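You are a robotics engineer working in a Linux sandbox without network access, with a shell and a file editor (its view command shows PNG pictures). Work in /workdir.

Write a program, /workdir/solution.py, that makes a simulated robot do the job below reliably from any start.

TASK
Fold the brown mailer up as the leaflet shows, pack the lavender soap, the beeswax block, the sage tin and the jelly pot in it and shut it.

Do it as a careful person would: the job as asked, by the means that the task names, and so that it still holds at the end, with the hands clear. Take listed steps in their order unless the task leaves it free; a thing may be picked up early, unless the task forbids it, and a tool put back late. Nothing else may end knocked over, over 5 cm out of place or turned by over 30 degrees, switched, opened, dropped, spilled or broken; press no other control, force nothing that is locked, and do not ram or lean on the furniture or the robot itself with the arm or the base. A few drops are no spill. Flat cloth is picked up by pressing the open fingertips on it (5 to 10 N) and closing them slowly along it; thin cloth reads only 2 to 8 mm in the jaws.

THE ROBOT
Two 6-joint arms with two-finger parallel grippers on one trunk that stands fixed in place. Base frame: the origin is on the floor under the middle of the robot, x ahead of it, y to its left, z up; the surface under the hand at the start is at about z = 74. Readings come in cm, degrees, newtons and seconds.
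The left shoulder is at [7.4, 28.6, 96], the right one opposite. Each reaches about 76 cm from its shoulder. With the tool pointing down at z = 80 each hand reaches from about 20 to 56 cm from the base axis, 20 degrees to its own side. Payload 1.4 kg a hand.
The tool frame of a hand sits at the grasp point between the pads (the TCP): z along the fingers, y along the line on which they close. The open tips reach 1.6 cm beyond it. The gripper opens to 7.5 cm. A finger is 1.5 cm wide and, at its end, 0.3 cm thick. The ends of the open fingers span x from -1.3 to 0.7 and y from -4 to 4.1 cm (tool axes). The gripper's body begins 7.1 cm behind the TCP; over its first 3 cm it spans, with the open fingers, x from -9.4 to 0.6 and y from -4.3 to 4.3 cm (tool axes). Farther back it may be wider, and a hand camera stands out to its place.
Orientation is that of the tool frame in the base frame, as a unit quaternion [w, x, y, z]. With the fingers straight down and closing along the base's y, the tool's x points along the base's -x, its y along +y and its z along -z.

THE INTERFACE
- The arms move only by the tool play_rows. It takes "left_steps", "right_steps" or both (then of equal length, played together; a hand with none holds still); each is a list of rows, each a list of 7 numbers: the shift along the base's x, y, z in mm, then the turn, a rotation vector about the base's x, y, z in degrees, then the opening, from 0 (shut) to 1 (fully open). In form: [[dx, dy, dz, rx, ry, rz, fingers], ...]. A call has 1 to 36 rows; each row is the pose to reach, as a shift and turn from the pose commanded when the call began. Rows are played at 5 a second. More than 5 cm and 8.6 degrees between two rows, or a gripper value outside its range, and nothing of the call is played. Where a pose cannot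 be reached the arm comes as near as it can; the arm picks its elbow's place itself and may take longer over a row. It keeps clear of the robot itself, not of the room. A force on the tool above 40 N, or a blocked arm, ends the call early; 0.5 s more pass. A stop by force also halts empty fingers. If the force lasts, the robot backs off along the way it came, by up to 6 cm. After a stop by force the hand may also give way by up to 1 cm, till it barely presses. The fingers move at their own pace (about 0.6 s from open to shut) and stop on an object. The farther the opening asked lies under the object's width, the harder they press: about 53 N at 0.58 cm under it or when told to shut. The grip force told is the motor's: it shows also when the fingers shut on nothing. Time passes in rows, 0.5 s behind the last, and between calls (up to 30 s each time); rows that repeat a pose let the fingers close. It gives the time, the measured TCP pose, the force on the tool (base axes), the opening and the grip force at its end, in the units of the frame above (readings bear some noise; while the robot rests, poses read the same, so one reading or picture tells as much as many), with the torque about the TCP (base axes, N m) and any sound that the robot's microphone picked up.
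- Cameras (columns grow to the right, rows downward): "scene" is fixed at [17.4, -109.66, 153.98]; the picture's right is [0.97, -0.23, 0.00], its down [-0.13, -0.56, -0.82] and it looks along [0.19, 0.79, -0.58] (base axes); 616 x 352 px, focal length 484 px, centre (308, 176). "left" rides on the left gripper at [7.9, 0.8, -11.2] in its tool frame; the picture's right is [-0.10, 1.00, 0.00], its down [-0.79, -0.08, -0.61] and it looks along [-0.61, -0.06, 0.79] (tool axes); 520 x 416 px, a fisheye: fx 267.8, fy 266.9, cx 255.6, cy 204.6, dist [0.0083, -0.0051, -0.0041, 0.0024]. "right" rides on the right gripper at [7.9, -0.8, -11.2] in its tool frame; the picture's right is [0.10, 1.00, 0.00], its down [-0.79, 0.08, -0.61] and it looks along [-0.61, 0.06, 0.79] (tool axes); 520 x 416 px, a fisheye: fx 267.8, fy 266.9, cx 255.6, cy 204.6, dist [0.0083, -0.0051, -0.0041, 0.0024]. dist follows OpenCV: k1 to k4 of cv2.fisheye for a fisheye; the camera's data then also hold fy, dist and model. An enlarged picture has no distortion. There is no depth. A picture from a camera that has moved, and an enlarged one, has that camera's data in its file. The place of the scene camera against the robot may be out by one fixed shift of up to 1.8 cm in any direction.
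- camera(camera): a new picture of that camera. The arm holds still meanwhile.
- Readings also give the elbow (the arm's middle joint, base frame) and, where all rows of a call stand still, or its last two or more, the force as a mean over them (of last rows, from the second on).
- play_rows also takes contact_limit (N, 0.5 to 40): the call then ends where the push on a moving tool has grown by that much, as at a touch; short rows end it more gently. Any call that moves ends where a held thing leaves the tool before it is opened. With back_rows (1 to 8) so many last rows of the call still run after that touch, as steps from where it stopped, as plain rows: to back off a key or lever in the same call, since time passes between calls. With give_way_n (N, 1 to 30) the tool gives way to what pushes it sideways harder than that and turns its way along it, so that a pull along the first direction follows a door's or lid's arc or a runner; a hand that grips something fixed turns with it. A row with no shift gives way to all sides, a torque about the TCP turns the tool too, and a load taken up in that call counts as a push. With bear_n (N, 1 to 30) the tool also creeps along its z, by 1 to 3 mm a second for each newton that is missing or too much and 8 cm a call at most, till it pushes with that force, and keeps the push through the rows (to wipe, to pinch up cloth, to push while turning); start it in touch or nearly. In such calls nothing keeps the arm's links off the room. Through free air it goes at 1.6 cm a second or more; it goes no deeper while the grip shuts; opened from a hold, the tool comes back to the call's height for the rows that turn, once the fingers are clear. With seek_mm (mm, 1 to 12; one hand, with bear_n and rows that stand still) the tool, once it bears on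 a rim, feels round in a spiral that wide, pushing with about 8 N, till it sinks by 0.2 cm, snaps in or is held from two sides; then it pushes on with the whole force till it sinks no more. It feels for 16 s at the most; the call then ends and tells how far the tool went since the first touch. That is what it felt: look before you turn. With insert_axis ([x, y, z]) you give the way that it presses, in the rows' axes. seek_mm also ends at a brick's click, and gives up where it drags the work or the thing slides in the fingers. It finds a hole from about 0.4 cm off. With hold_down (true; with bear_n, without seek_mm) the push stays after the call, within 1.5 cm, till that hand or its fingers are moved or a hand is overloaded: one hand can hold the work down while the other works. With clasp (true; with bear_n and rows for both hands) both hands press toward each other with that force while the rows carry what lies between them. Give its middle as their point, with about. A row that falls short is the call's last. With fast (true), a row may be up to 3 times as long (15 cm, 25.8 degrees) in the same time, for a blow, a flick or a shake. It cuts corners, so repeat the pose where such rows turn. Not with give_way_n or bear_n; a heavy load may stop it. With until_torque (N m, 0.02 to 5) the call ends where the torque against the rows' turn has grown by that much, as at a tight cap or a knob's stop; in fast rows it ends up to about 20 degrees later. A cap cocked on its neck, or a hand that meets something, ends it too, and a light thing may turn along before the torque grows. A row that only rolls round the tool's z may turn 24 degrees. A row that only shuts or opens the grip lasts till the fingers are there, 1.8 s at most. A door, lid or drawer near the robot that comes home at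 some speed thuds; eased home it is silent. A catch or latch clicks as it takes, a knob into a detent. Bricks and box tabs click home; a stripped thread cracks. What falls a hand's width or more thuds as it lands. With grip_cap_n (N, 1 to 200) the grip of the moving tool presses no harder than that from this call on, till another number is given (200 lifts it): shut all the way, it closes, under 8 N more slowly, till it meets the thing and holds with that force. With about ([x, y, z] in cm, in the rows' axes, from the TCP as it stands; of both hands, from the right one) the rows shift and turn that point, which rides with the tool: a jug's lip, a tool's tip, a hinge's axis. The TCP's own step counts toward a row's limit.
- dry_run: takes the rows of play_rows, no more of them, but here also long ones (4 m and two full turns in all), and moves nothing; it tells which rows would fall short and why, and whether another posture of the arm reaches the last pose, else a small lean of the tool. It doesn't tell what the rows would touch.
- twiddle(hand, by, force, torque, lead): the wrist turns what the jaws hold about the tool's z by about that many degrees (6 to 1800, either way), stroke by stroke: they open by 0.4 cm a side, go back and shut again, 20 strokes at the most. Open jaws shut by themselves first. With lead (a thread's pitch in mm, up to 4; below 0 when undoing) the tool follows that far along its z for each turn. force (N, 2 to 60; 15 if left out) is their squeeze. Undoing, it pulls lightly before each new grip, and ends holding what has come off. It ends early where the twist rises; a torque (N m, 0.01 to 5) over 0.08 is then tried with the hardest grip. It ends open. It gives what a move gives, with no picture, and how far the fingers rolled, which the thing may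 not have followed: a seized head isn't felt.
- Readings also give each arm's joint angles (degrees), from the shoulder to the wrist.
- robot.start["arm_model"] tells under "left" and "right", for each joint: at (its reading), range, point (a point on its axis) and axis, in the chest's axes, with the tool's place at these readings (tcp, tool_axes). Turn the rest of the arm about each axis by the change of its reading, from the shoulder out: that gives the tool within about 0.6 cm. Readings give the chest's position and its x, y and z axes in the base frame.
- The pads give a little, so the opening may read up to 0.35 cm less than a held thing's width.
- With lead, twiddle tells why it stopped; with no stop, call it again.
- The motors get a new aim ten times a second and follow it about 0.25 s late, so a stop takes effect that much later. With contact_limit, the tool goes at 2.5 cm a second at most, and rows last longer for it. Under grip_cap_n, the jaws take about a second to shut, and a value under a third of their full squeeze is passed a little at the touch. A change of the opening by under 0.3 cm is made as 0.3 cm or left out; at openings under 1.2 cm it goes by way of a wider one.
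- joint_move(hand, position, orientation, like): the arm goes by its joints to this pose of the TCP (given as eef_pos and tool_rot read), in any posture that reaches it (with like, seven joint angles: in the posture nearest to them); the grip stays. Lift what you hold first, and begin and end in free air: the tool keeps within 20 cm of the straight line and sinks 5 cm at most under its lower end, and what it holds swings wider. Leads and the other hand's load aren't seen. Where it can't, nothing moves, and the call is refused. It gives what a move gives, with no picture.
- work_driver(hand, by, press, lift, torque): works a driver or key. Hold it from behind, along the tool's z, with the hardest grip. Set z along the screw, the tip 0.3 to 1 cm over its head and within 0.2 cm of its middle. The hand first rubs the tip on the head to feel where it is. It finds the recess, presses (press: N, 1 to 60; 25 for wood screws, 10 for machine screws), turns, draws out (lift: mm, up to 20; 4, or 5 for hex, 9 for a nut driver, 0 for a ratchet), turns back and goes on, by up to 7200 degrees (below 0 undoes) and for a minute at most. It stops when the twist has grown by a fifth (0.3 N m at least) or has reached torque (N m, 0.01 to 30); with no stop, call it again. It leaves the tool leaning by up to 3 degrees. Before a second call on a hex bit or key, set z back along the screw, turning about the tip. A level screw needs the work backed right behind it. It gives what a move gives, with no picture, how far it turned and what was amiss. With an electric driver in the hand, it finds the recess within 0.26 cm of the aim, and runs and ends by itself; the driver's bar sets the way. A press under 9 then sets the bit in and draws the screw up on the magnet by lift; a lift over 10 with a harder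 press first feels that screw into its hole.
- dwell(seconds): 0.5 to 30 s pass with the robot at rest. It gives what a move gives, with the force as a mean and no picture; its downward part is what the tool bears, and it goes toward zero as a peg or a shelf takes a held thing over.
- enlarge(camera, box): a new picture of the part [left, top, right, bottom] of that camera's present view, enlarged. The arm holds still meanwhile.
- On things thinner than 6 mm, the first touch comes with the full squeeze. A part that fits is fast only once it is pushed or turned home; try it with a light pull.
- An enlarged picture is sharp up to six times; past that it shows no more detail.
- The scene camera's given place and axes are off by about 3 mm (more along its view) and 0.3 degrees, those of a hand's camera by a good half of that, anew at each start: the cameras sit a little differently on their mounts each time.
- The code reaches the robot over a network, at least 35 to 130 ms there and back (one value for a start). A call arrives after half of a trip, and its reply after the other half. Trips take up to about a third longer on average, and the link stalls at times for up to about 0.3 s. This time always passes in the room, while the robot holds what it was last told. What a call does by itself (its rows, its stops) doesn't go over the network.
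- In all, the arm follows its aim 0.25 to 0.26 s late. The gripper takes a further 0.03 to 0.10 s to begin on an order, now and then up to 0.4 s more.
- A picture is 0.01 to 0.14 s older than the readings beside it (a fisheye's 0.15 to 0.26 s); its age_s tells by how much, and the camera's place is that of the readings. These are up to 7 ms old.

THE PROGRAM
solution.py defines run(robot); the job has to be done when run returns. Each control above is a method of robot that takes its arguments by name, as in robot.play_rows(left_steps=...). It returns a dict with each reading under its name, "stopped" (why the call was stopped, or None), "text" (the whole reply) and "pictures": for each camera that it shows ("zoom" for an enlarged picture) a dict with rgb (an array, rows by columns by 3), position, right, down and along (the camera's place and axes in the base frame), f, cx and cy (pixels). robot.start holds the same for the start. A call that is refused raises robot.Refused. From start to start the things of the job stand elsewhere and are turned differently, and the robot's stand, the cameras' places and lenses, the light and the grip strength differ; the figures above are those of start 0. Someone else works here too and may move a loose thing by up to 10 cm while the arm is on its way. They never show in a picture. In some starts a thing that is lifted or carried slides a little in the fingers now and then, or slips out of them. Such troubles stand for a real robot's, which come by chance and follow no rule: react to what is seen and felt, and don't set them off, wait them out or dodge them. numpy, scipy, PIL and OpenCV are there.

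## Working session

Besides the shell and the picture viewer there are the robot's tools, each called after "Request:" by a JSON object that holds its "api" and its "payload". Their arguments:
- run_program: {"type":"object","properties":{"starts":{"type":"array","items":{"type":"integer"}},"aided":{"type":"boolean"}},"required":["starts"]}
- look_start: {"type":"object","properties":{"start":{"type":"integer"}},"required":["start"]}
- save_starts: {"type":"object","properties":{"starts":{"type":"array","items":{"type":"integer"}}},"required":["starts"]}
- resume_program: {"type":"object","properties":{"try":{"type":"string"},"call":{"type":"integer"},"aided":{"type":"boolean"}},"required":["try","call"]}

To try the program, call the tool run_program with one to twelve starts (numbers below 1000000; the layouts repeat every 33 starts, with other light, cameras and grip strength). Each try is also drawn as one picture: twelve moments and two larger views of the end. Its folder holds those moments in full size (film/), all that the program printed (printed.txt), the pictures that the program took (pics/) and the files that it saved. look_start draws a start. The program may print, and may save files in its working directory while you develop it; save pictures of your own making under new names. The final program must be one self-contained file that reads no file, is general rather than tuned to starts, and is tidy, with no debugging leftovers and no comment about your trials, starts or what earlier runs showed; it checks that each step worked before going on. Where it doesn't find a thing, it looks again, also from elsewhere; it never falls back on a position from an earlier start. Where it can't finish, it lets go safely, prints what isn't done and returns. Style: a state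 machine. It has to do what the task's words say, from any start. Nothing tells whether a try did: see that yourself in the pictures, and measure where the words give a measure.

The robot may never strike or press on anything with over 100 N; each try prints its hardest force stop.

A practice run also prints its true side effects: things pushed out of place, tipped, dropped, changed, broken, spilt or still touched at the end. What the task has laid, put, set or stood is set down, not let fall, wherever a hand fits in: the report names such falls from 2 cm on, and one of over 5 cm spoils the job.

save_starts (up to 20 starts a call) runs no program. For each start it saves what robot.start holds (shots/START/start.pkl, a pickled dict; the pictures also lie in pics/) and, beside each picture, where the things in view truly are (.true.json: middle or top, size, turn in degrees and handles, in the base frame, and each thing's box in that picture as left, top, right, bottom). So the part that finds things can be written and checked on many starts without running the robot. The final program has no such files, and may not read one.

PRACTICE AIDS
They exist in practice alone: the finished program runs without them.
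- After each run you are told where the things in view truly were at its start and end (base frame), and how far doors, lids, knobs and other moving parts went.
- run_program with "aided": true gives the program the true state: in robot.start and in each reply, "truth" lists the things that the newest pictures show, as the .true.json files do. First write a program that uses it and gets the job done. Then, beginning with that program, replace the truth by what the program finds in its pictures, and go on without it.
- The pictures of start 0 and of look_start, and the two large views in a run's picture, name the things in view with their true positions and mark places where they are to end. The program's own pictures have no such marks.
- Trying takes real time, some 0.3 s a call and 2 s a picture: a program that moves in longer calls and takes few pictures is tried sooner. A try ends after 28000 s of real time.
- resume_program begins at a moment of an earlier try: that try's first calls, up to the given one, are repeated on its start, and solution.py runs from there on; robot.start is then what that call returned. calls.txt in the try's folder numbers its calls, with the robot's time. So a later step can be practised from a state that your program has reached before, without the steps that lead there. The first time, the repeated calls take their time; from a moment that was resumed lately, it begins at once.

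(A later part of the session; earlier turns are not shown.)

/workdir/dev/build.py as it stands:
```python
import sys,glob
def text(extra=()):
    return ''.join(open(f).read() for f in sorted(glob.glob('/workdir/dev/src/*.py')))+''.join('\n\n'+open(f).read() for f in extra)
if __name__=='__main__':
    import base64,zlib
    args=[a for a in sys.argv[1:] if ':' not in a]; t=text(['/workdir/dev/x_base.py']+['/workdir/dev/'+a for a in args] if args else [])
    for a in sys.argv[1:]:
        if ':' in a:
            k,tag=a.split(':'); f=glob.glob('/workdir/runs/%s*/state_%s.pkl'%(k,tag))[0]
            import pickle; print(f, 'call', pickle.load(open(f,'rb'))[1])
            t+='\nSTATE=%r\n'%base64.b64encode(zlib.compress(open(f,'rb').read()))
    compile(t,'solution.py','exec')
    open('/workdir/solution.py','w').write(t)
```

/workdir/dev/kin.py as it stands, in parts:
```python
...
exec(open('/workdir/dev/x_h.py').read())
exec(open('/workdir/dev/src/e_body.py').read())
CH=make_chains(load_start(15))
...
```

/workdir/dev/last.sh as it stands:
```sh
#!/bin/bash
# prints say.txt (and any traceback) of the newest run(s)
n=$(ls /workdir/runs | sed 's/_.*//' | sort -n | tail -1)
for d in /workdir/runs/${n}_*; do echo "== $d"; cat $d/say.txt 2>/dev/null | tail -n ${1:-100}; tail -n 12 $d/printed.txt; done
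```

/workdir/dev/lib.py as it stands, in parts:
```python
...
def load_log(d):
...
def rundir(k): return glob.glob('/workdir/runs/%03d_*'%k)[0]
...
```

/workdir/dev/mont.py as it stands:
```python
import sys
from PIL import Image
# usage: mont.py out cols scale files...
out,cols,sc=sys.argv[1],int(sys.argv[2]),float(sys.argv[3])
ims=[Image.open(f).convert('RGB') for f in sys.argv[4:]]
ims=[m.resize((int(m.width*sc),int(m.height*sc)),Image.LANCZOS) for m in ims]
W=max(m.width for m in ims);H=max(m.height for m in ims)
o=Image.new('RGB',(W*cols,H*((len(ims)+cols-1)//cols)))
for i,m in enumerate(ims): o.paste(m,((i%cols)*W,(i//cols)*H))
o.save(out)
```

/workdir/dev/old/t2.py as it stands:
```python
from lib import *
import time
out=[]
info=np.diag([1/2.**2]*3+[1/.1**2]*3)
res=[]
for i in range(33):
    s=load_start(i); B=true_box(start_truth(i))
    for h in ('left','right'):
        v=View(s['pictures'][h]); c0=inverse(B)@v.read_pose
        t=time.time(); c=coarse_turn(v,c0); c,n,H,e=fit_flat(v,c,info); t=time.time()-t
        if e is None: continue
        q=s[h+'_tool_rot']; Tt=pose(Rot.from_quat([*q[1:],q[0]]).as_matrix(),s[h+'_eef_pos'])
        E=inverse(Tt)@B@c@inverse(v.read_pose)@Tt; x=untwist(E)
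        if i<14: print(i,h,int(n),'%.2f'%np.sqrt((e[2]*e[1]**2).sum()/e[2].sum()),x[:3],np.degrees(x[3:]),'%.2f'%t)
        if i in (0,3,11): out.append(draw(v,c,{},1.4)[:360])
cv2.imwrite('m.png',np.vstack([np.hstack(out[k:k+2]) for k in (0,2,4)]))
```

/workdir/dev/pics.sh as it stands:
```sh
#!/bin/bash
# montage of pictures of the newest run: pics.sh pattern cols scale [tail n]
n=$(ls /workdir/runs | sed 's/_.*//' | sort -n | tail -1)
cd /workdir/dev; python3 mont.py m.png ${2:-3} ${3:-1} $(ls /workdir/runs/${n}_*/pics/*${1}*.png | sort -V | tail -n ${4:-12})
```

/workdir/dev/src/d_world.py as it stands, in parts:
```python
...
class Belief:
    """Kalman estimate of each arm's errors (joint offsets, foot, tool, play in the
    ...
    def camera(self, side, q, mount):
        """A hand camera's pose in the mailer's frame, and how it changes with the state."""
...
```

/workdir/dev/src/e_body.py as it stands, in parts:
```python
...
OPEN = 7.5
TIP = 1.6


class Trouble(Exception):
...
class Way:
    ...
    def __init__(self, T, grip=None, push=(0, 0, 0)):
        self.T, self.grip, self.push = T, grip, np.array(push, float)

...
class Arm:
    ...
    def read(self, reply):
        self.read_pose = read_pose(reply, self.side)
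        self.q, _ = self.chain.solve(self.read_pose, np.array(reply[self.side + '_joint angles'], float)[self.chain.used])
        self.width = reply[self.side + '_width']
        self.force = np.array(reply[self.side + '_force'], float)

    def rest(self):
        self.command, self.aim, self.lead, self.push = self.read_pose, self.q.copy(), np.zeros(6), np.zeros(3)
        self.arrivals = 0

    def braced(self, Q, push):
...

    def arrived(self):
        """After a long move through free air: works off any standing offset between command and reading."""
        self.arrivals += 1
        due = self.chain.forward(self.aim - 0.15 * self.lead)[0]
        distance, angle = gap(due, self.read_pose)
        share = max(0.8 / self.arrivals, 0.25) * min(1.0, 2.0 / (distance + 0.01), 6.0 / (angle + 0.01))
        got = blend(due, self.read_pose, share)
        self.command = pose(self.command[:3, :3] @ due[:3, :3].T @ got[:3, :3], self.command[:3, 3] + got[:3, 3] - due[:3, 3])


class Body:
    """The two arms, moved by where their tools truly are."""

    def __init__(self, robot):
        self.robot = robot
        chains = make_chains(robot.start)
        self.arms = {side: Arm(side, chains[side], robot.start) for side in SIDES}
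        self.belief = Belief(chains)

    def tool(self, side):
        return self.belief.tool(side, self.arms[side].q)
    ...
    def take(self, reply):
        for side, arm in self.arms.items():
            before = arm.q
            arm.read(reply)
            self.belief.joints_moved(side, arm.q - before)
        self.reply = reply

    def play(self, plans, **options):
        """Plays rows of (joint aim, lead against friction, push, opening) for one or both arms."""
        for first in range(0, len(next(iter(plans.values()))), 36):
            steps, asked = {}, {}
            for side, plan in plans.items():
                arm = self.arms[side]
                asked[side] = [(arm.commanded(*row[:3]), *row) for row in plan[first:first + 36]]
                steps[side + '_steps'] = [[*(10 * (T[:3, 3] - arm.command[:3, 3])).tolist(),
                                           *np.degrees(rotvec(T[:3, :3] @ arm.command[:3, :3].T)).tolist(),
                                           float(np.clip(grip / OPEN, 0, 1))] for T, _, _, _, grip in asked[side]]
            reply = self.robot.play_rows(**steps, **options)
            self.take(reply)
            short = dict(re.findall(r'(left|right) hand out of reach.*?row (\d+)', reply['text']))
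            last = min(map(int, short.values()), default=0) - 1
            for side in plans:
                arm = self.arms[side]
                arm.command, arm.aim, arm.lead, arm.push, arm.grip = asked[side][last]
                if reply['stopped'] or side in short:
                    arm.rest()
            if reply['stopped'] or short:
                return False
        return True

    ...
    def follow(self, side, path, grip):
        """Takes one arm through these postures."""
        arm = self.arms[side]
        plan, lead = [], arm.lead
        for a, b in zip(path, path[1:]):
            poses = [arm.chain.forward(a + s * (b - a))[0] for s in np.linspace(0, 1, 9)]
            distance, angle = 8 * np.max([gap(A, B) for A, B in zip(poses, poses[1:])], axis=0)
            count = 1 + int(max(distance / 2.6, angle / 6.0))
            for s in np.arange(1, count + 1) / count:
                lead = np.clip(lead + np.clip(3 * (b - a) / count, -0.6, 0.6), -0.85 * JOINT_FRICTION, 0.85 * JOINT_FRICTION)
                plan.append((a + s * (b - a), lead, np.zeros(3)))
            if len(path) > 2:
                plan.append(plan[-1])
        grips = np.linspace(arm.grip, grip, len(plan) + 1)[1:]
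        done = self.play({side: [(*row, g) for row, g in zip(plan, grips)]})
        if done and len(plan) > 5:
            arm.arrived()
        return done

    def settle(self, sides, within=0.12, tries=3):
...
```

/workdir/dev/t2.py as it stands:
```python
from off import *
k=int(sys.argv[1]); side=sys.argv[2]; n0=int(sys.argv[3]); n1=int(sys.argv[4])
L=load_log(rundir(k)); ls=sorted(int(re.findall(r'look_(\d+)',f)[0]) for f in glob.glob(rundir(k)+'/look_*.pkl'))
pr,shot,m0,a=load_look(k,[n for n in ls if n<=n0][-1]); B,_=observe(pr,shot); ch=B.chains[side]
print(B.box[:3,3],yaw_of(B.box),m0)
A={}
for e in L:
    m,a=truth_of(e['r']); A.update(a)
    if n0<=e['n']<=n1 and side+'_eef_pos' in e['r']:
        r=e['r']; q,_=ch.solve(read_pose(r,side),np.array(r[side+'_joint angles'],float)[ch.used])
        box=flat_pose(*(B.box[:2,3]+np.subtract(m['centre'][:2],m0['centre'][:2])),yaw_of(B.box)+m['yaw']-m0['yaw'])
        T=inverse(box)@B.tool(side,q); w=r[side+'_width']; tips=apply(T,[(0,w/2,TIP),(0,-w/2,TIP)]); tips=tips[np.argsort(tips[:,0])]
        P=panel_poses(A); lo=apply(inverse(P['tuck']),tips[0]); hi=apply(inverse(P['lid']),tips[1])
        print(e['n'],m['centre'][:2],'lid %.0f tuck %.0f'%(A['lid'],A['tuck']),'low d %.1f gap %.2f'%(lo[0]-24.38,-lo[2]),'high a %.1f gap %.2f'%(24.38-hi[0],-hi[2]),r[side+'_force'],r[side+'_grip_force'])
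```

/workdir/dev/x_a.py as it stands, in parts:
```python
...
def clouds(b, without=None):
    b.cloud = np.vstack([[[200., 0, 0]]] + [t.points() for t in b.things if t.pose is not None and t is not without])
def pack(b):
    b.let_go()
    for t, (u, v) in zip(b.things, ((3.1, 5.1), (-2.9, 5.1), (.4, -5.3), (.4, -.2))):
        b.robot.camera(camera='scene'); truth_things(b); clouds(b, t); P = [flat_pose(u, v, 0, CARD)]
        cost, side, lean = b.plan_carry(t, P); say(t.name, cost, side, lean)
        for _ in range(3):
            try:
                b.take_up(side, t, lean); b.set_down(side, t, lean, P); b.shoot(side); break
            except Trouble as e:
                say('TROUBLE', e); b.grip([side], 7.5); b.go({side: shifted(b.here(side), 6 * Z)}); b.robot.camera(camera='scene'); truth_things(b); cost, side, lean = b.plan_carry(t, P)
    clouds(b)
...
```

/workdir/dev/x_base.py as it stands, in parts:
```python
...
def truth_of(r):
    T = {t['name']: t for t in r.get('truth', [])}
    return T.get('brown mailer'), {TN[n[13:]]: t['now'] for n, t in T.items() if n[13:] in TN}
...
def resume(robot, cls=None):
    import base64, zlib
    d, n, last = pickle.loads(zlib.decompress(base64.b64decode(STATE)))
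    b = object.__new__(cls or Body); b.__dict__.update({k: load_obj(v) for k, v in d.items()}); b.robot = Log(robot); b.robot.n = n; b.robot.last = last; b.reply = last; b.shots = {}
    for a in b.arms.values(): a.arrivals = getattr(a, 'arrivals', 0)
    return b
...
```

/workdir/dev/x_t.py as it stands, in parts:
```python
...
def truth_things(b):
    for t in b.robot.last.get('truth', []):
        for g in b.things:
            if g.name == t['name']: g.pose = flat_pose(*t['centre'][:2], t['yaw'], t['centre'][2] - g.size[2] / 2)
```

Request:
{"api": "run_program", "payload": {"starts": [0], "aided": true}}

```text
start 0: the program crashed; ended at 0 s after 1 calls; force stops 0; side effects: none; picture: runs/070_start0/film.png
truly, at the start (base frame, cm): brown mailer middle [39.7, -10.4, 74.1], turned -72.0 degrees; lavender soap middle [47.9, -37.4, 75.2], turned 47.0 degrees; brown mailer inside top [40.1, -10.3, 74.3], turned -72.0 degrees; beeswax block middle [28.8, 24.1, 75.0], turned 102.0 degrees; sage tin middle [47.7, 27.4, 75.2], turned 30.0 degrees; jelly pot middle [33.1, -30.0, 75.9], turned -141.0 degrees; brown mailer right front ear middle [34.7, -24.9, 74.1], turned to -0.0 degrees (shut 90.0, open 0.0); brown mailer front wall middle [30.9, -13.2, 74.1], turned to 0.0 degrees (shut 90.0, open 0.0); brown mailer left front ear middle [27.3, -1.5, 74.1], turned to -0.0 degrees (shut 90.0, open 0.0); brown mailer left inner wall middle [33.7, 8.5, 74.1], turned to 0.0 degrees (shut 90.0, open 0.0); brown mailer left wall top middle [34.7, 5.3, 74.1], turned to 0.0 degrees (shut 90.0, open 0.0); brown mailer right outer wall middle [43.6, -22.8, 74.1], turned to 0.0 degrees (shut 90.0, open 0.0); brown mailer left outer wall middle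 [35.8, 2.0, 74.1], turned to 0.0 degrees (shut 90.0, open 0.0); brown mailer right wall top middle [44.7, -26.2, 74.1], turned to 0.0 degrees (shut 90.0, open 0.0); brown mailer right inner wall middle [45.7, -29.4, 74.1], turned to 0.0 degrees (shut 90.0, open 0.0); brown mailer right back ear middle [52.1, -19.3, 74.1], turned to 0.0 degrees (shut 90.0, open 0.0)
truly, at the end (base frame, cm): brown mailer middle [39.7, -10.4, 74.1], turned -72.0 degrees; lavender soap middle [47.9, -37.4, 75.2], turned 47.0 degrees; brown mailer inside top [40.1, -10.3, 74.3], turned -72.0 degrees; beeswax block middle [28.8, 24.1, 75.0], turned 102.0 degrees; sage tin middle [47.7, 27.4, 75.2], turned 30.0 degrees; jelly pot middle [33.1, -30.0, 75.9], turned -141.0 degrees; brown mailer right front ear middle [34.7, -24.9, 74.1], turned to -0.0 degrees (shut 90.0, open 0.0); brown mailer front wall middle [30.9, -13.2, 74.1], turned to 0.0 degrees (shut 90.0, open 0.0); brown mailer left front ear middle [27.3, -1.5, 74.1], turned to -0.0 degrees (shut 90.0, open 0.0); brown mailer left inner wall middle [33.7, 8.5, 74.1], turned to 0.0 degrees (shut 90.0, open 0.0); brown mailer left wall top middle [34.7, 5.3, 74.1], turned to 0.0 degrees (shut 90.0, open 0.0); brown mailer right outer wall middle [43.6, -22.8, 74.1], turned to 0.0 degrees (shut 90.0, open 0.0); brown mailer left outer wall middle [35.8, 2.0, 74.1], turned to 0.0 degrees (shut 90.0, open 0.0); brown mailer right wall top middle [44.7, -26.2, 74.1], turned to 0.0 degrees (shut 90.0, open 0.0); brown mailer right inner wall middle [45.7, -29.4, 74.1], turned to 0.0 degrees (shut 90.0, open 0.0); brown mailer right back ear middle [52.1, -19.3, 74.1], turned to 0.0 degrees (shut 90.0, open 0.0)
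truly, parts that move: brown mailer right front ear turns from 90 (shut) to 0 (open) degrees: -0 at the start, -0 to -0 on the way, -0 at the end; brown mailer front wall turns from 90 (shut) to 0 (open) degrees: 0 at the start, 0 to 0 on the way, 0 at the end; brown mailer left front ear turns from 90 (shut) to 0 (open) degrees: -0 at the start, -0 to -0 on the way, -0 at the end; brown mailer left inner wall turns from 90 (shut) to 0 (open) degrees: 0 at the start, 0 to 0 on the way, 0 at the end; brown mailer left wall top turns from 90 (shut) to 0 (open) degrees: 0 at the start, 0 to 0 on the way, 0 at the end; brown mailer right outer wall turns from 90 (shut) to 0 (open) degrees: 0 at the start, 0 to 0 on the way, 0 at the end; brown mailer left outer wall turns from 90 (shut) to 0 (open) degrees: 0 at the start, 0 to 0 on the way, 0 at the end; brown mailer right wall top turns from 90 (shut) to 0 (open) degrees: 0 at the start, 0 to 0 on the way, 0 at the end
Traceback (most recent call last):
  File "solution.py", line 1741, in run
    test('left'); jm('left'); test('left')
    ~~~~^^^^^^^^
  File "solution.py", line 1738, in test
    for Q in (q + s * 3, q): b.play({side: [(Q, np.zeros(6), np.zeros(3), 7.5)] * 3})
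                             ~~~~~~^^^^^^^^^^^^^^^^^^^^^^^^^^^^^^^^^^^^^^^^^^^^^^^^^^
  File "solution.py", line 733, in play
    reply = self.robot.play_rows(**steps, **options)
  File "solution.py", line 1667, in call
    r = getattr(s.r, name)(**kw); s.n += 1; s.add(name, kw, r); s.last = r
Refused: row 1 steps farther than a row can; nothing moved
```

```bash
cd /workdir/dev; ./last.sh 200 | cut -c1-260
```

```text
== /workdir/runs/070_start0
    for Q in (q + s * 3, q): b.play({side: [(Q, np.zeros(6), np.zeros(3), 7.5)] * 3})
                             ~~~~~~^^^^^^^^^^^^^^^^^^^^^^^^^^^^^^^^^^^^^^^^^^^^^^^^^^
  File "solution.py", line 733, in play
    reply = self.robot.play_rows(**steps, **options)
  File "solution.py", line 1667, in call
    r = getattr(s.r, name)(**kw); s.n += 1; s.add(name, kw, r); s.last = r
           ~~~~~~~~~~~~^^
Refused: row 1 steps farther than a row can; nothing moved
```

```bash
cd /workdir/dev; sed -i 's/for Q in (q + s \* 3, q): b.play({side: \[(Q, np.zeros(6), np.zeros(3), 7.5)\] \* 3})/b.play({side: [(q + s * k, np.zeros(6), np.zeros(3), 7.5) for k in (1, 2, 3, 3, 2, 1, .5, 0, 0)]})/' x_j.py; python3 build.py x_j.py
```

```text
(no output)
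```

Request:
{"api": "run_program", "payload": {"starts": [0], "aided": true}}

```text
start 0: the program ran to its end; ended at 35 s after 18 calls; force stops 0; side effects: none; picture: runs/071_start0/film.png
truly, at the start (base frame, cm): brown mailer middle [39.7, -10.4, 74.1], turned -72.0 degrees; lavender soap middle [47.9, -37.4, 75.2], turned 47.0 degrees; brown mailer inside top [40.1, -10.3, 74.3], turned -72.0 degrees; beeswax block middle [28.8, 24.1, 75.0], turned 102.0 degrees; sage tin middle [47.7, 27.4, 75.2], turned 30.0 degrees; jelly pot middle [33.1, -30.0, 75.9], turned -141.0 degrees; brown mailer right front ear middle [34.7, -24.9, 74.1], turned to -0.0 degrees (shut 90.0, open 0.0); brown mailer front wall middle [30.9, -13.2, 74.1], turned to 0.0 degrees (shut 90.0, open 0.0); brown mailer left front ear middle [27.3, -1.5, 74.1], turned to -0.0 degrees (shut 90.0, open 0.0); brown mailer left inner wall middle [33.7, 8.5, 74.1], turned to 0.0 degrees (shut 90.0, open 0.0); brown mailer left wall top middle [34.7, 5.3, 74.1], turned to 0.0 degrees (shut 90.0, open 0.0); brown mailer right outer wall middle [43.6, -22.8, 74.1], turned to 0.0 degrees (shut 90.0, open 0.0); brown mailer left outer wall middle [35.8, 2.0, 74.1], turned to 0.0 degrees (shut 90.0, open 0.0); brown mailer right wall top middle [44.7, -26.2, 74.1], turned to 0.0 degrees (shut 90.0, open 0.0); brown mailer right inner wall middle [45.7, -29.4, 74.1], turned to 0.0 degrees (shut 90.0, open 0.0); brown mailer right back ear middle [52.1, -19.3, 74.1], turned to 0.0 degrees (shut 90.0, open 0.0)
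truly, at the end (base frame, cm): brown mailer middle [39.7, -10.4, 74.1], turned -72.0 degrees; lavender soap middle [47.9, -37.4, 75.2], turned 47.0 degrees; brown mailer inside top [40.1, -10.3, 74.3], turned -72.0 degrees; beeswax block middle [28.8, 24.1, 75.0], turned 102.0 degrees; sage tin middle [47.7, 27.4, 75.2], turned 30.0 degrees; jelly pot middle [33.1, -30.0, 75.9], turned -141.0 degrees; brown mailer left inner wall middle [33.7, 8.5, 74.1], turned to 0.0 degrees (shut 90.0, open 0.0); brown mailer right front ear middle [34.7, -24.9, 74.1], turned to -0.0 degrees (shut 90.0, open 0.0); brown mailer left wall top middle [34.7, 5.3, 74.1], turned to 0.0 degrees (shut 90.0, open 0.0); brown mailer front wall middle [30.9, -13.2, 74.1], turned to 0.0 degrees (shut 90.0, open 0.0); brown mailer right outer wall middle [43.6, -22.8, 74.1], turned to 0.0 degrees (shut 90.0, open 0.0); brown mailer right wall top middle [44.7, -26.2, 74.1], turned to 0.0 degrees (shut 90.0, open 0.0); brown mailer left back ear middle [44.8, 4.0, 74.1], turned to 0.0 degrees (shut 90.0, open 0.0); brown mailer right inner wall middle [45.7, -29.4, 74.1], turned to 0.0 degrees (shut 90.0, open 0.0); brown mailer left outer wall middle [35.8, 2.0, 74.1], turned to 0.0 degrees (shut 90.0, open 0.0); brown mailer right back ear middle [52.1, -19.3, 74.1], turned to 0.0 degrees (shut 90.0, open 0.0)
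truly, parts that move: brown mailer right front ear turns from 90 (shut) to 0 (open) degrees: -0 at the start, -0 to -0 on the way, -0 at the end; brown mailer front wall turns from 90 (shut) to 0 (open) degrees: 0 at the start, 0 to 0 on the way, 0 at the end; brown mailer left front ear turns from 90 (shut) to 0 (open) degrees: -0 at the start, -0 to -0 on the way, -0 at the end; brown mailer left inner wall turns from 90 (shut) to 0 (open) degrees: 0 at the start, 0 to 0 on the way, 0 at the end; brown mailer left wall top turns from 90 (shut) to 0 (open) degrees: 0 at the start, 0 to 0 on the way, 0 at the end; brown mailer right outer wall turns from 90 (shut) to 0 (open) degrees: 0 at the start, 0 to 0 on the way, 0 at the end; brown mailer left outer wall turns from 90 (shut) to 0 (open) degrees: 0 at the start, 0 to 0 on the way, 0 at the end; brown mailer right wall top turns from 90 (shut) to 0 (open) degrees: 0 at the start, 0 to 0 on the way, 0 at the end
```

```bash
cd /workdir/dev; ./last.sh 200 | cut -c1-260
```

```text
== /workdir/runs/071_start0
left [array([0.6, 1.4, 0.5, 0.7, 0.7, 0.6]), array([-0.5, -1. , -0.3, -0.8, -0.4, -0.5])] [ 0.   0.2  0.1 -0.1  0.1  0. ]
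JM 0.7999999999999998 [26.75, 6.19, 98.88] [26.7  6.2 98.9] chest axes: [[1.0, 0.0, 0.0], [0.0, 1.0, 0.0], [0.0, 0.0, 1.0]]
left [array([0.3, 1.2, 0.8, 0.3, 0.5, 0.5]), array([-0.3, -1. , -0.6, -0.6, -0.4, -0.5])] [ 0.   0.1  0.1 -0.1  0.   0. ]
JM 0.8000000000000007 [33.71, -20.29, 97.41] [ 33.7 -20.3  97.4] chest axes: [[1.0, 0.0, 0.0], [0.0, 1.0, 0.0], [0.0, 0.0, 1.0]]
right [array([0.3, 0.9, 1.3, 0.3, 0.8, 0.4]), array([-0.2, -1. , -0.5, -0.7, -0.5, -0.5])] [ 0.1 -0.1  0.4 -0.2  0.1 -0. ]
chest axes: [[1.0, 0.0, 0.0], [0.0, 1.0, 0.0], [0.0, 0.0, 1.0]]
left [array([ 0.5,  1.5,  1.3,  0.6, -0.3, -0.3]), array([-0.3, -0.8, -0.2, -0.6, -1.2, -1.2])] [ 0.1  0.4  0.5 -0.  -0.7 -0.8]
JM 0.8000000000000007 [31.1, 10.75, 99.47] [31.1 10.8 99.5] chest axes: [[1.0, 0.0, 0.0], [0.0, 1.0, 0.0], [0.0, 0.0, 1.0]]
left [array([0.6, 1.2, 0.4, 1. , 0.8, 0.6]), array([-0.3, -0.7, -0.7, -0.2, -0.3, -0.4])] [ 0.1  0.3 -0.1  0.4  0.2  0.1]
[-1.3 -0.1 17.3]
JM 0.8999999999999986 [34.82, 30.41, 75.59] [34.8 30.4 75.5] chest axes: [[1.0, 0.0, 0.0], [0.0, 1.0, 0.0001], [0.0, -0.0001, 1.0]]
[-0.2 -1.4  3.7]
```

```bash
cd /workdir
cd dev; python3 - <<'EOF'
p='src/e_body.py'; s=open(p).read()
old=s[s.index("    def arrived(self):"):s.index("class Body")]
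s=s.replace("\n"+old,"\n\n")
s=s.replace("        self.arrivals = 0\n","        self.adrift = True\n")
s=s.replace("""        done = self.play({side: [(*row, g) for row, g in zip(plan, grips)]})
        if done and len(plan) > 5:
            arm.arrived()
        return done
""","""        return self.play({side: [(*row, g) for row, g in zip(plan, grips)]})
""")
s=s.replace('''    def play(self, plans''','''    def anchor(self, side):
        """Makes the pose at which an arm stands its commanded pose, which a broken-off move leaves unknown."""
        arm = self.arms[side]
        try:
            reply = self.robot.joint_move(hand=side, position=self.reply[side + '_eef_pos'],
                                          orientation=self.reply[side + '_tool_rot'], like=self.reply[side + '_joint angles'])
        except self.robot.Refused:
            return
        arm.rest()
        arm.adrift = False
        self.take(reply)

    def play(self, plans''')
s=s.replace("""            if reply['stopped'] or short:
                return False
""","""            for side in plans:
                if self.arms[side].adrift and not self.arms[side].push.any():
                    self.anchor(side)
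            if reply['stopped'] or short:
                return False
""")
s=s.replace("        self.belief = Belief(chains)\n","        self.belief = Belief(chains)\n        self.reply = robot.start\n")
s=s.replace("self.T, self.grip, self.push = T, grip, np.array(push, float)","self.T, self.grip = T, grip\n        self.push = np.array(push, float) / max(np.linalg.norm(push) / MOST_PUSH, 1)")
s=s.replace("TIP = 1.6\n","TIP = 1.6\nMOST_PUSH = 29.0\n")
open(p,'w').write(s)
s=open('x_base.py').read()
s=s.replace("a.arrivals = getattr(a, 'arrivals', 0)","a.adrift = getattr(a, 'adrift', True)")
open('x_base.py','w').write(s)
s=open('x_a.py').read()
s=s.replace("        b.robot.camera(camera='scene'); truth_things(b); clouds(b, t); P","        if 'tin' in t.name: continue\n        b.robot.camera(camera='scene'); truth_things(b); clouds(b, t); P").replace("(3.1, 5.1)","(2.7, 5.1)")
open('x_a.py','w').write(s)
EOF
python3 build.py x_t.py x_a.py 065:b
```

```text
/workdir/runs/065_start15/state_b.pkl call 540
```

Request:
{"api": "resume_program", "payload": {"try": "065_start15", "call": 540, "aided": true}}

```text
start 15: the program ran to its end; ended at 1396 s after 119 calls; force stops 0; side effects: none; picture: runs/072_start15/film.png
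truly, at the start (base frame, cm): brown mailer middle [34.4, 0.3, 74.1], turned -90.0 degrees; lavender soap middle [55.4, -23.8, 75.2], turned -66.0 degrees; brown mailer inside top [34.8, 0.3, 74.3], turned -90.0 degrees; beeswax block middle [42.8, 37.0, 75.0], turned -31.0 degrees; sage tin middle [64.9, 20.8, 75.2], turned 13.0 degrees; jelly pot middle [63.5, -21.9, 75.9], turned -15.0 degrees; brown mailer left outer wall middle [34.3, 13.3, 74.1], turned to 0.0 degrees (shut 90.0, open 0.0); brown mailer right outer wall middle [34.5, -12.7, 74.1], turned to 0.0 degrees (shut 90.0, open 0.0); brown mailer left wall top middle [34.3, 16.8, 74.1], turned to 0.0 degrees (shut 90.0, open 0.0); brown mailer left front ear middle [25.2, 12.5, 74.1], turned to -0.0 degrees (shut 90.0, open 0.0); brown mailer right wall top middle [34.5, -16.1, 74.1], turned to 0.0 degrees (shut 90.0, open 0.0); brown mailer right front ear middle [25.3, -12.0, 74.1], turned to -0.0 degrees (shut 90.0, open 0.0); brown mailer left inner wall middle [34.3, 20.3, 74.1], turned to 0.0 degrees (shut 90.0, open 0.0); brown mailer right inner wall middle [34.6, -19.6, 74.1], turned to 0.0 degrees (shut 90.0, open 0.0); brown mailer right back ear middle [43.7, -11.8, 74.1], turned to 0.0 degrees (shut 90.0, open 0.0); brown mailer front wall middle [25.1, 0.3, 74.1], turned to 0.0 degrees (shut 90.0, open 0.0)
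truly, at the end (base frame, cm): brown mailer middle [45.2, 0.7, 74.1], turned -87.0 degrees; lavender soap middle [46.0, -4.7, 75.5], turned 5.0 degrees; brown mailer inside top [45.6, 0.7, 74.3], turned -87.0 degrees; beeswax block middle [45.4, 0.9, 75.3], turned 3.0 degrees; sage tin middle [64.9, 20.8, 75.2], turned 13.0 degrees; jelly pot middle [47.1, 5.8, 76.2], turned -78.0 degrees; brown mailer left wall top middle [44.7, 10.2, 80.5], turned to 86.6 degrees (shut 90.0, open 0.0); brown mailer right wall top middle [45.8, -8.8, 80.5], turned to 86.0 degrees (shut 90.0, open 0.0); brown mailer left outer wall middle [44.6, 10.5, 77.3], turned to 89.6 degrees (shut 90.0, open 0.0); brown mailer left lid wing middle [44.7, 9.4, 77.9], turned to 89.1 degrees (shut 90.0, open 0.0); brown mailer left inner wall middle [44.7, 9.8, 77.4], turned to 92.7 degrees (shut 90.0, open 0.0); brown mailer right outer wall middle [45.8, -9.1, 77.3], turned to 89.6 degrees (shut 90.0, open 0.0); brown mailer right inner wall middle [45.7, -8.4, 77.4], turned to 93.3 degrees (shut 90.0, open 0.0); brown mailer right lid wing middle [45.7, -7.6, 77.9], turned to 98.6 degrees (shut 90.0, open 0.0); brown mailer front wall middle [39.0, 0.4, 77.3], turned to 89.2 degrees (shut 90.0, open 0.0); brown mailer tuck flap middle [39.3, 0.4, 77.2], turned to 88.6 degrees (shut 90.0, open 0.0)
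truly, parts that move: brown mailer left outer wall turns from 90 (shut) to 0 (open) degrees: 0 at the start, 0 to 89.6 on the way, 89.6 at the end; brown mailer right outer wall turns from 90 (shut) to 0 (open) degrees: 0 at the start, 0 to 89.6 on the way, 89.6 at the end; brown mailer left wall top turns from 90 (shut) to 0 (open) degrees: 0 at the start, 0 to 86.7 on the way, 86.6 at the end; brown mailer left front ear turns from 90 (shut) to 0 (open) degrees: -0 at the start, -0 to 89.5 on the way, 89.5 at the end; brown mailer right wall top turns from 90 (shut) to 0 (open) degrees: 0 at the start, 0 to 86 on the way, 86 at the end; brown mailer right front ear turns from 90 (shut) to 0 (open) degrees: -0 at the start, -0 to -0 on the way, -0 at the end; brown mailer left inner wall turns from 90 (shut) to 0 (open) degrees: 0 at the start, 0 to 92.8 on the way, 92.7 at the end; brown mailer right inner wall turns from 90 (shut) to 0 (open) degrees: 0 at the start, 0 to 93.4 on the way, 93.3 at the end
```

```bash
cd /workdir/dev; ./last.sh 200 | grep -v -E '^#[0-9]+ (hold|let_go|take_up|set_down|grip<take|withdraw|twist|TRAVEL)|look' | cut -c1-140; ./pics.sh zoom 2 0.9 4
```

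```text
== /workdir/runs/072_start15
jelly pot 1.0902434537450687 right 45
#563 grip<set_down<pack r[3.2 4.7 2.4] lag[0. 0. -0.2] F[0 0 1] w5.0 | POT [2.2 4.9 2.2] t0
lavender soap 1.0281278841256751 right 35
#584 grip<set_down<pack r[0.6 -5.1 1.5] lag[0.2 0. 0.1] F[-1 -1 2] w5.1 | SOAP [ 0.4 -5.1  1.5] t0
beeswax block 0.6242939069758756 left 35
#606 grip<set_down<pack l[0.6 -0.2 1.2] lag[0.2 0. -0.] F[0 0 1] w3.9 | BLOCK [0.1 0.3 1.3] t0
   plan plan_twist<plan_tuck<c l 0.4 0s (-2 -40 c91) (47 -51 c58) [ 6.9  6.9 23.8]
   plan plan_hold<crease_tuck< r 0.4 1s (10 17 c140) (10 17 c140) [-3.  -9.2  6.7]
#623 grip<seize<crease_tuck l[7.1 3.9 20.3] lag[-0.1 0. 0.2] F[-1 1 2] w0.2 | lid -3
#627 grip<release<crease_tu l[5.3 4. 19.5] lag[0. -0. 0.2] F[1 0 -2] w2.0 | back 89
STATE d at call 628
   plan plan_shut<<genexpr><sh l 0.2 0s (20 -10 c86) (0 -10 c90) [ 6.4  1.5 25.6]
   plan plan_shut<<genexpr><sh r 0.2 0s (20 10 c-86) (0 10 c-90) [ 6.4 -1.5 25.6]
   plan plan_shut<shut<run<<mo l 0.2 0s (20 -10 c86) (0 -10 c90) [ 6.4  1.5 25.6]
#635 shut<run<<module> l[6.2 1.6 22.1] lag[0.3 -0.2 0.5] F[4 -3 2] w4.6 | 
#636 shut<run l[6.3 1.5 21.2] lag[0.1 0. 0.4] F[3 -4 3] w4.6 | tuck 57 lid 1
#637 shut<run l[3.4 1.4 19.7] lag[0.3 0.1 0.7] F[4 -3 3] w4.6 | tuck 68 lid 10 back 91
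#638 shut<run l[2. 1.4 18.3] lag[0.3 0.1 0.7] F[2 -3 5] w4.9 | tuck 79 lid 18
#639 shut<run l[1.2 1.6 17.] lag[0.1 -0.1 0.6] F[-1 -1 6] w5.2 | tuck 85 lid 24
#640 shut<run l[1.4 1.6 15.8] lag[-0.5 -0.1 0.3] F[-2 1 7] w5.2 | tuck 107 wingL 82
#641 shut<run l[-0.1 1.7 14.] lag[0.6 -0.2 0.7] F[-7 2 5] w5.2 | lid 37 wingL 87
#642 shut<run l[0.4 2.1 12.8] lag[-0.3 -0.6 0.7] F[-3 1 4] w4.4 | BOX 45.4 0.7 3 t0 tuck 110 SOAP [ 1.6 -5.2  1.5] t0 BLOCK [1.6 0.3 1.3] t0
#643 shut<run l[0.5 2. 12.8] lag[-0.8 -0.5 0.5] F[0 -1 8] w3.9 | tuck 116
#644 shut<run l[-0.7 2.1 11.5] lag[-0.5 -0.6 0.9] F[1 -2 4] w3.9 | tuck 114 lid 50
#645 shut<run l[-1.4 2. 10.3] lag[-0.5 -0.5 1.] F[2 -2 2] w3.9 | lid 58
#646 shut<run l[-2. 1.9 9.5] lag[-0.5 -0.4 0.8] F[2 -2 1] w3.9 | lid 64
#647 shut<run l[-2.4 2. 8.6] lag[-0.5 -0.5 0.7] F[2 -2 1] w3.9 | tuck 109 lid 69
#648 shut<run l[-2.8 2. 7.8] lag[-0.3 -0.5 0.6] F[1 -1 1] w3.9 | tuck 106 lid 74 wingL 89
#649 shut<run l[-3.7 1.9 8.1] lag[-0. -0.4 0.3] F[0 2 2] w4.2 | tuck 101
#650 shut<run l[-4.5 1.9 8.1] lag[-0.2 -0.4 0.5] F[-1 3 2] w5.5 | lid 77
#651 shut<run l[-5. 2. 7.] lag[-0.2 -0.5 0.7] F[-2 2 1] w6.1 | tuck 93 lid 86
#652 shut<run l[-5.1 1.8 6.1] lag[-0.2 -0.3 0.3] F[0 -2 12] w6.1 | tuck 89 lid 91
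#654 shut<run l[-4.9 1.4 8.9] lag[0.1 0.1 0.4] F[0 0 -1] w6.1 | 
({'name': 'brown mailer', 'centre': [45.2, 0.7, 74.1], 'size': [19.6, 12.3, 0.3], 'yaw': -87.0, 'tilt': 0, 'foot_top_z': [74.0, 74.3]}, {'to
```

```bash
cd /workdir/dev; python3 - <<'EOF'
from off import *
print([(e['n'],truth_of(e['r'])[1].get('wingL')) for e in load_log(rundir(72)) if truth_of(e['r'])[1].get('wingL')][::2])
EOF
python3 t2.py 72 left 636 650
```

```text
[(552, 97.5), (554, 97.5), (556, 97.5), (558, 97.5), (560, 97.5), (562, 97.5), (564, 97.5), (566, 97.5), (568, 78.9), (570, 78.9), (572, 78.9), (574, 78.9), (576, 78.9), (578, 78.9), (585, 79.0), (587, 79.0), (589, 79.0), (591, 79.0), (593, 79.0), (595, 79.0), (597, 79.0), (599, 79.0), (601, 79.0), (603, 79.0), (608, 79.0), (610, 79.0), (616, 79.0), (618, 79.0), (620, 79.0), (622, 79.0), (624, 79.0), (626, 79.0), (628, 79.1), (630, 79.1), (632, 79.1), (634, 79.1), (636, 79.1), (638, 79.1), (640, 81.9), (642, 87.4), (644, 88.1), (646, 88.4), (648, 88.7), (650, 88.7), (652, 89.1), (654, 89.1), (656, 89.1), (658, 89.1)]
[44.   0.3 74. ] 6.027683011665937 {'name': 'brown mailer', 'centre': [43.9, 0.3, 74.1], 'size': [19.6, 12.3, 0.3], 'yaw': -84.0, 'tilt': 0, 'foot_top_z': [74.0, 74.3]}
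636 [43.9, 0.3] lid 1 tuck 57 low d 2.8 gap 0.50 high a -3.6 gap 2.17 [3.1, -3.6, 3.1] 0.0
637 [43.9, 0.3] lid 10 tuck 68 low d 2.6 gap 0.25 high a -1.7 gap 2.14 [3.8, -2.7, 3.0] 0.0
638 [43.9, 0.3] lid 18 tuck 79 low d 2.6 gap 0.16 high a -0.3 gap 2.26 [2.2, -2.8, 5.1] 0.0
639 [43.9, 0.3] lid 24 tuck 85 low d 2.5 gap -0.07 high a 1.0 gap 2.43 [-1.3, -0.9, 5.9] 0.2
640 [43.9, 0.3] lid 26 tuck 107 low d 2.6 gap -0.07 high a 2.2 gap 2.34 [-2.2, 1.4, 6.9] 0.1
641 [43.9, 0.3] lid 37 tuck 107 low d 2.5 gap -0.15 high a 3.6 gap 1.83 [-6.6, 1.7, 4.6] 1.6
642 [45.4, 0.7] lid 39 tuck 110 low d 3.5 gap -0.02 high a 3.7 gap 0.07 [-3.4, 0.6, 3.8] 0.3
643 [45.4, 0.7] lid 38 tuck 116 low d 3.3 gap 0.05 high a 3.6 gap -0.06 [0.4, -0.9, 8.2] 4.8
644 [45.4, 0.7] lid 50 tuck 114 low d 2.9 gap 0.12 high a 3.5 gap 0.01 [0.8, -1.9, 3.6] 3.7
645 [45.4, 0.7] lid 58 tuck 113 low d 2.9 gap 0.26 high a 3.3 gap -0.05 [1.7, -2.5, 2.3] 4.0
646 [45.4, 0.7] lid 64 tuck 112 low d 2.9 gap 0.33 high a 3.1 gap -0.05 [2.1, -1.8, 0.9] 3.4
647 [45.4, 0.7] lid 69 tuck 109 low d 2.9 gap 0.34 high a 2.9 gap -0.05 [2.0, -2.0, 0.6] 3.7
648 [45.3, 0.7] lid 74 tuck 106 low d 3.0 gap 0.35 high a 2.7 gap -0.07 [1.2, -1.4, 0.8] 4.2
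649 [45.3, 0.7] lid 74 tuck 101 low d 2.3 gap 1.43 high a 2.2 gap -0.15 [-0.2, 1.8, 2.0] 1.5
650 [45.2, 0.7] lid 77 tuck 100 low d 1.3 gap 2.89 high a 2.4 gap -0.10 [-1.0, 3.0, 1.7] 0.7
```

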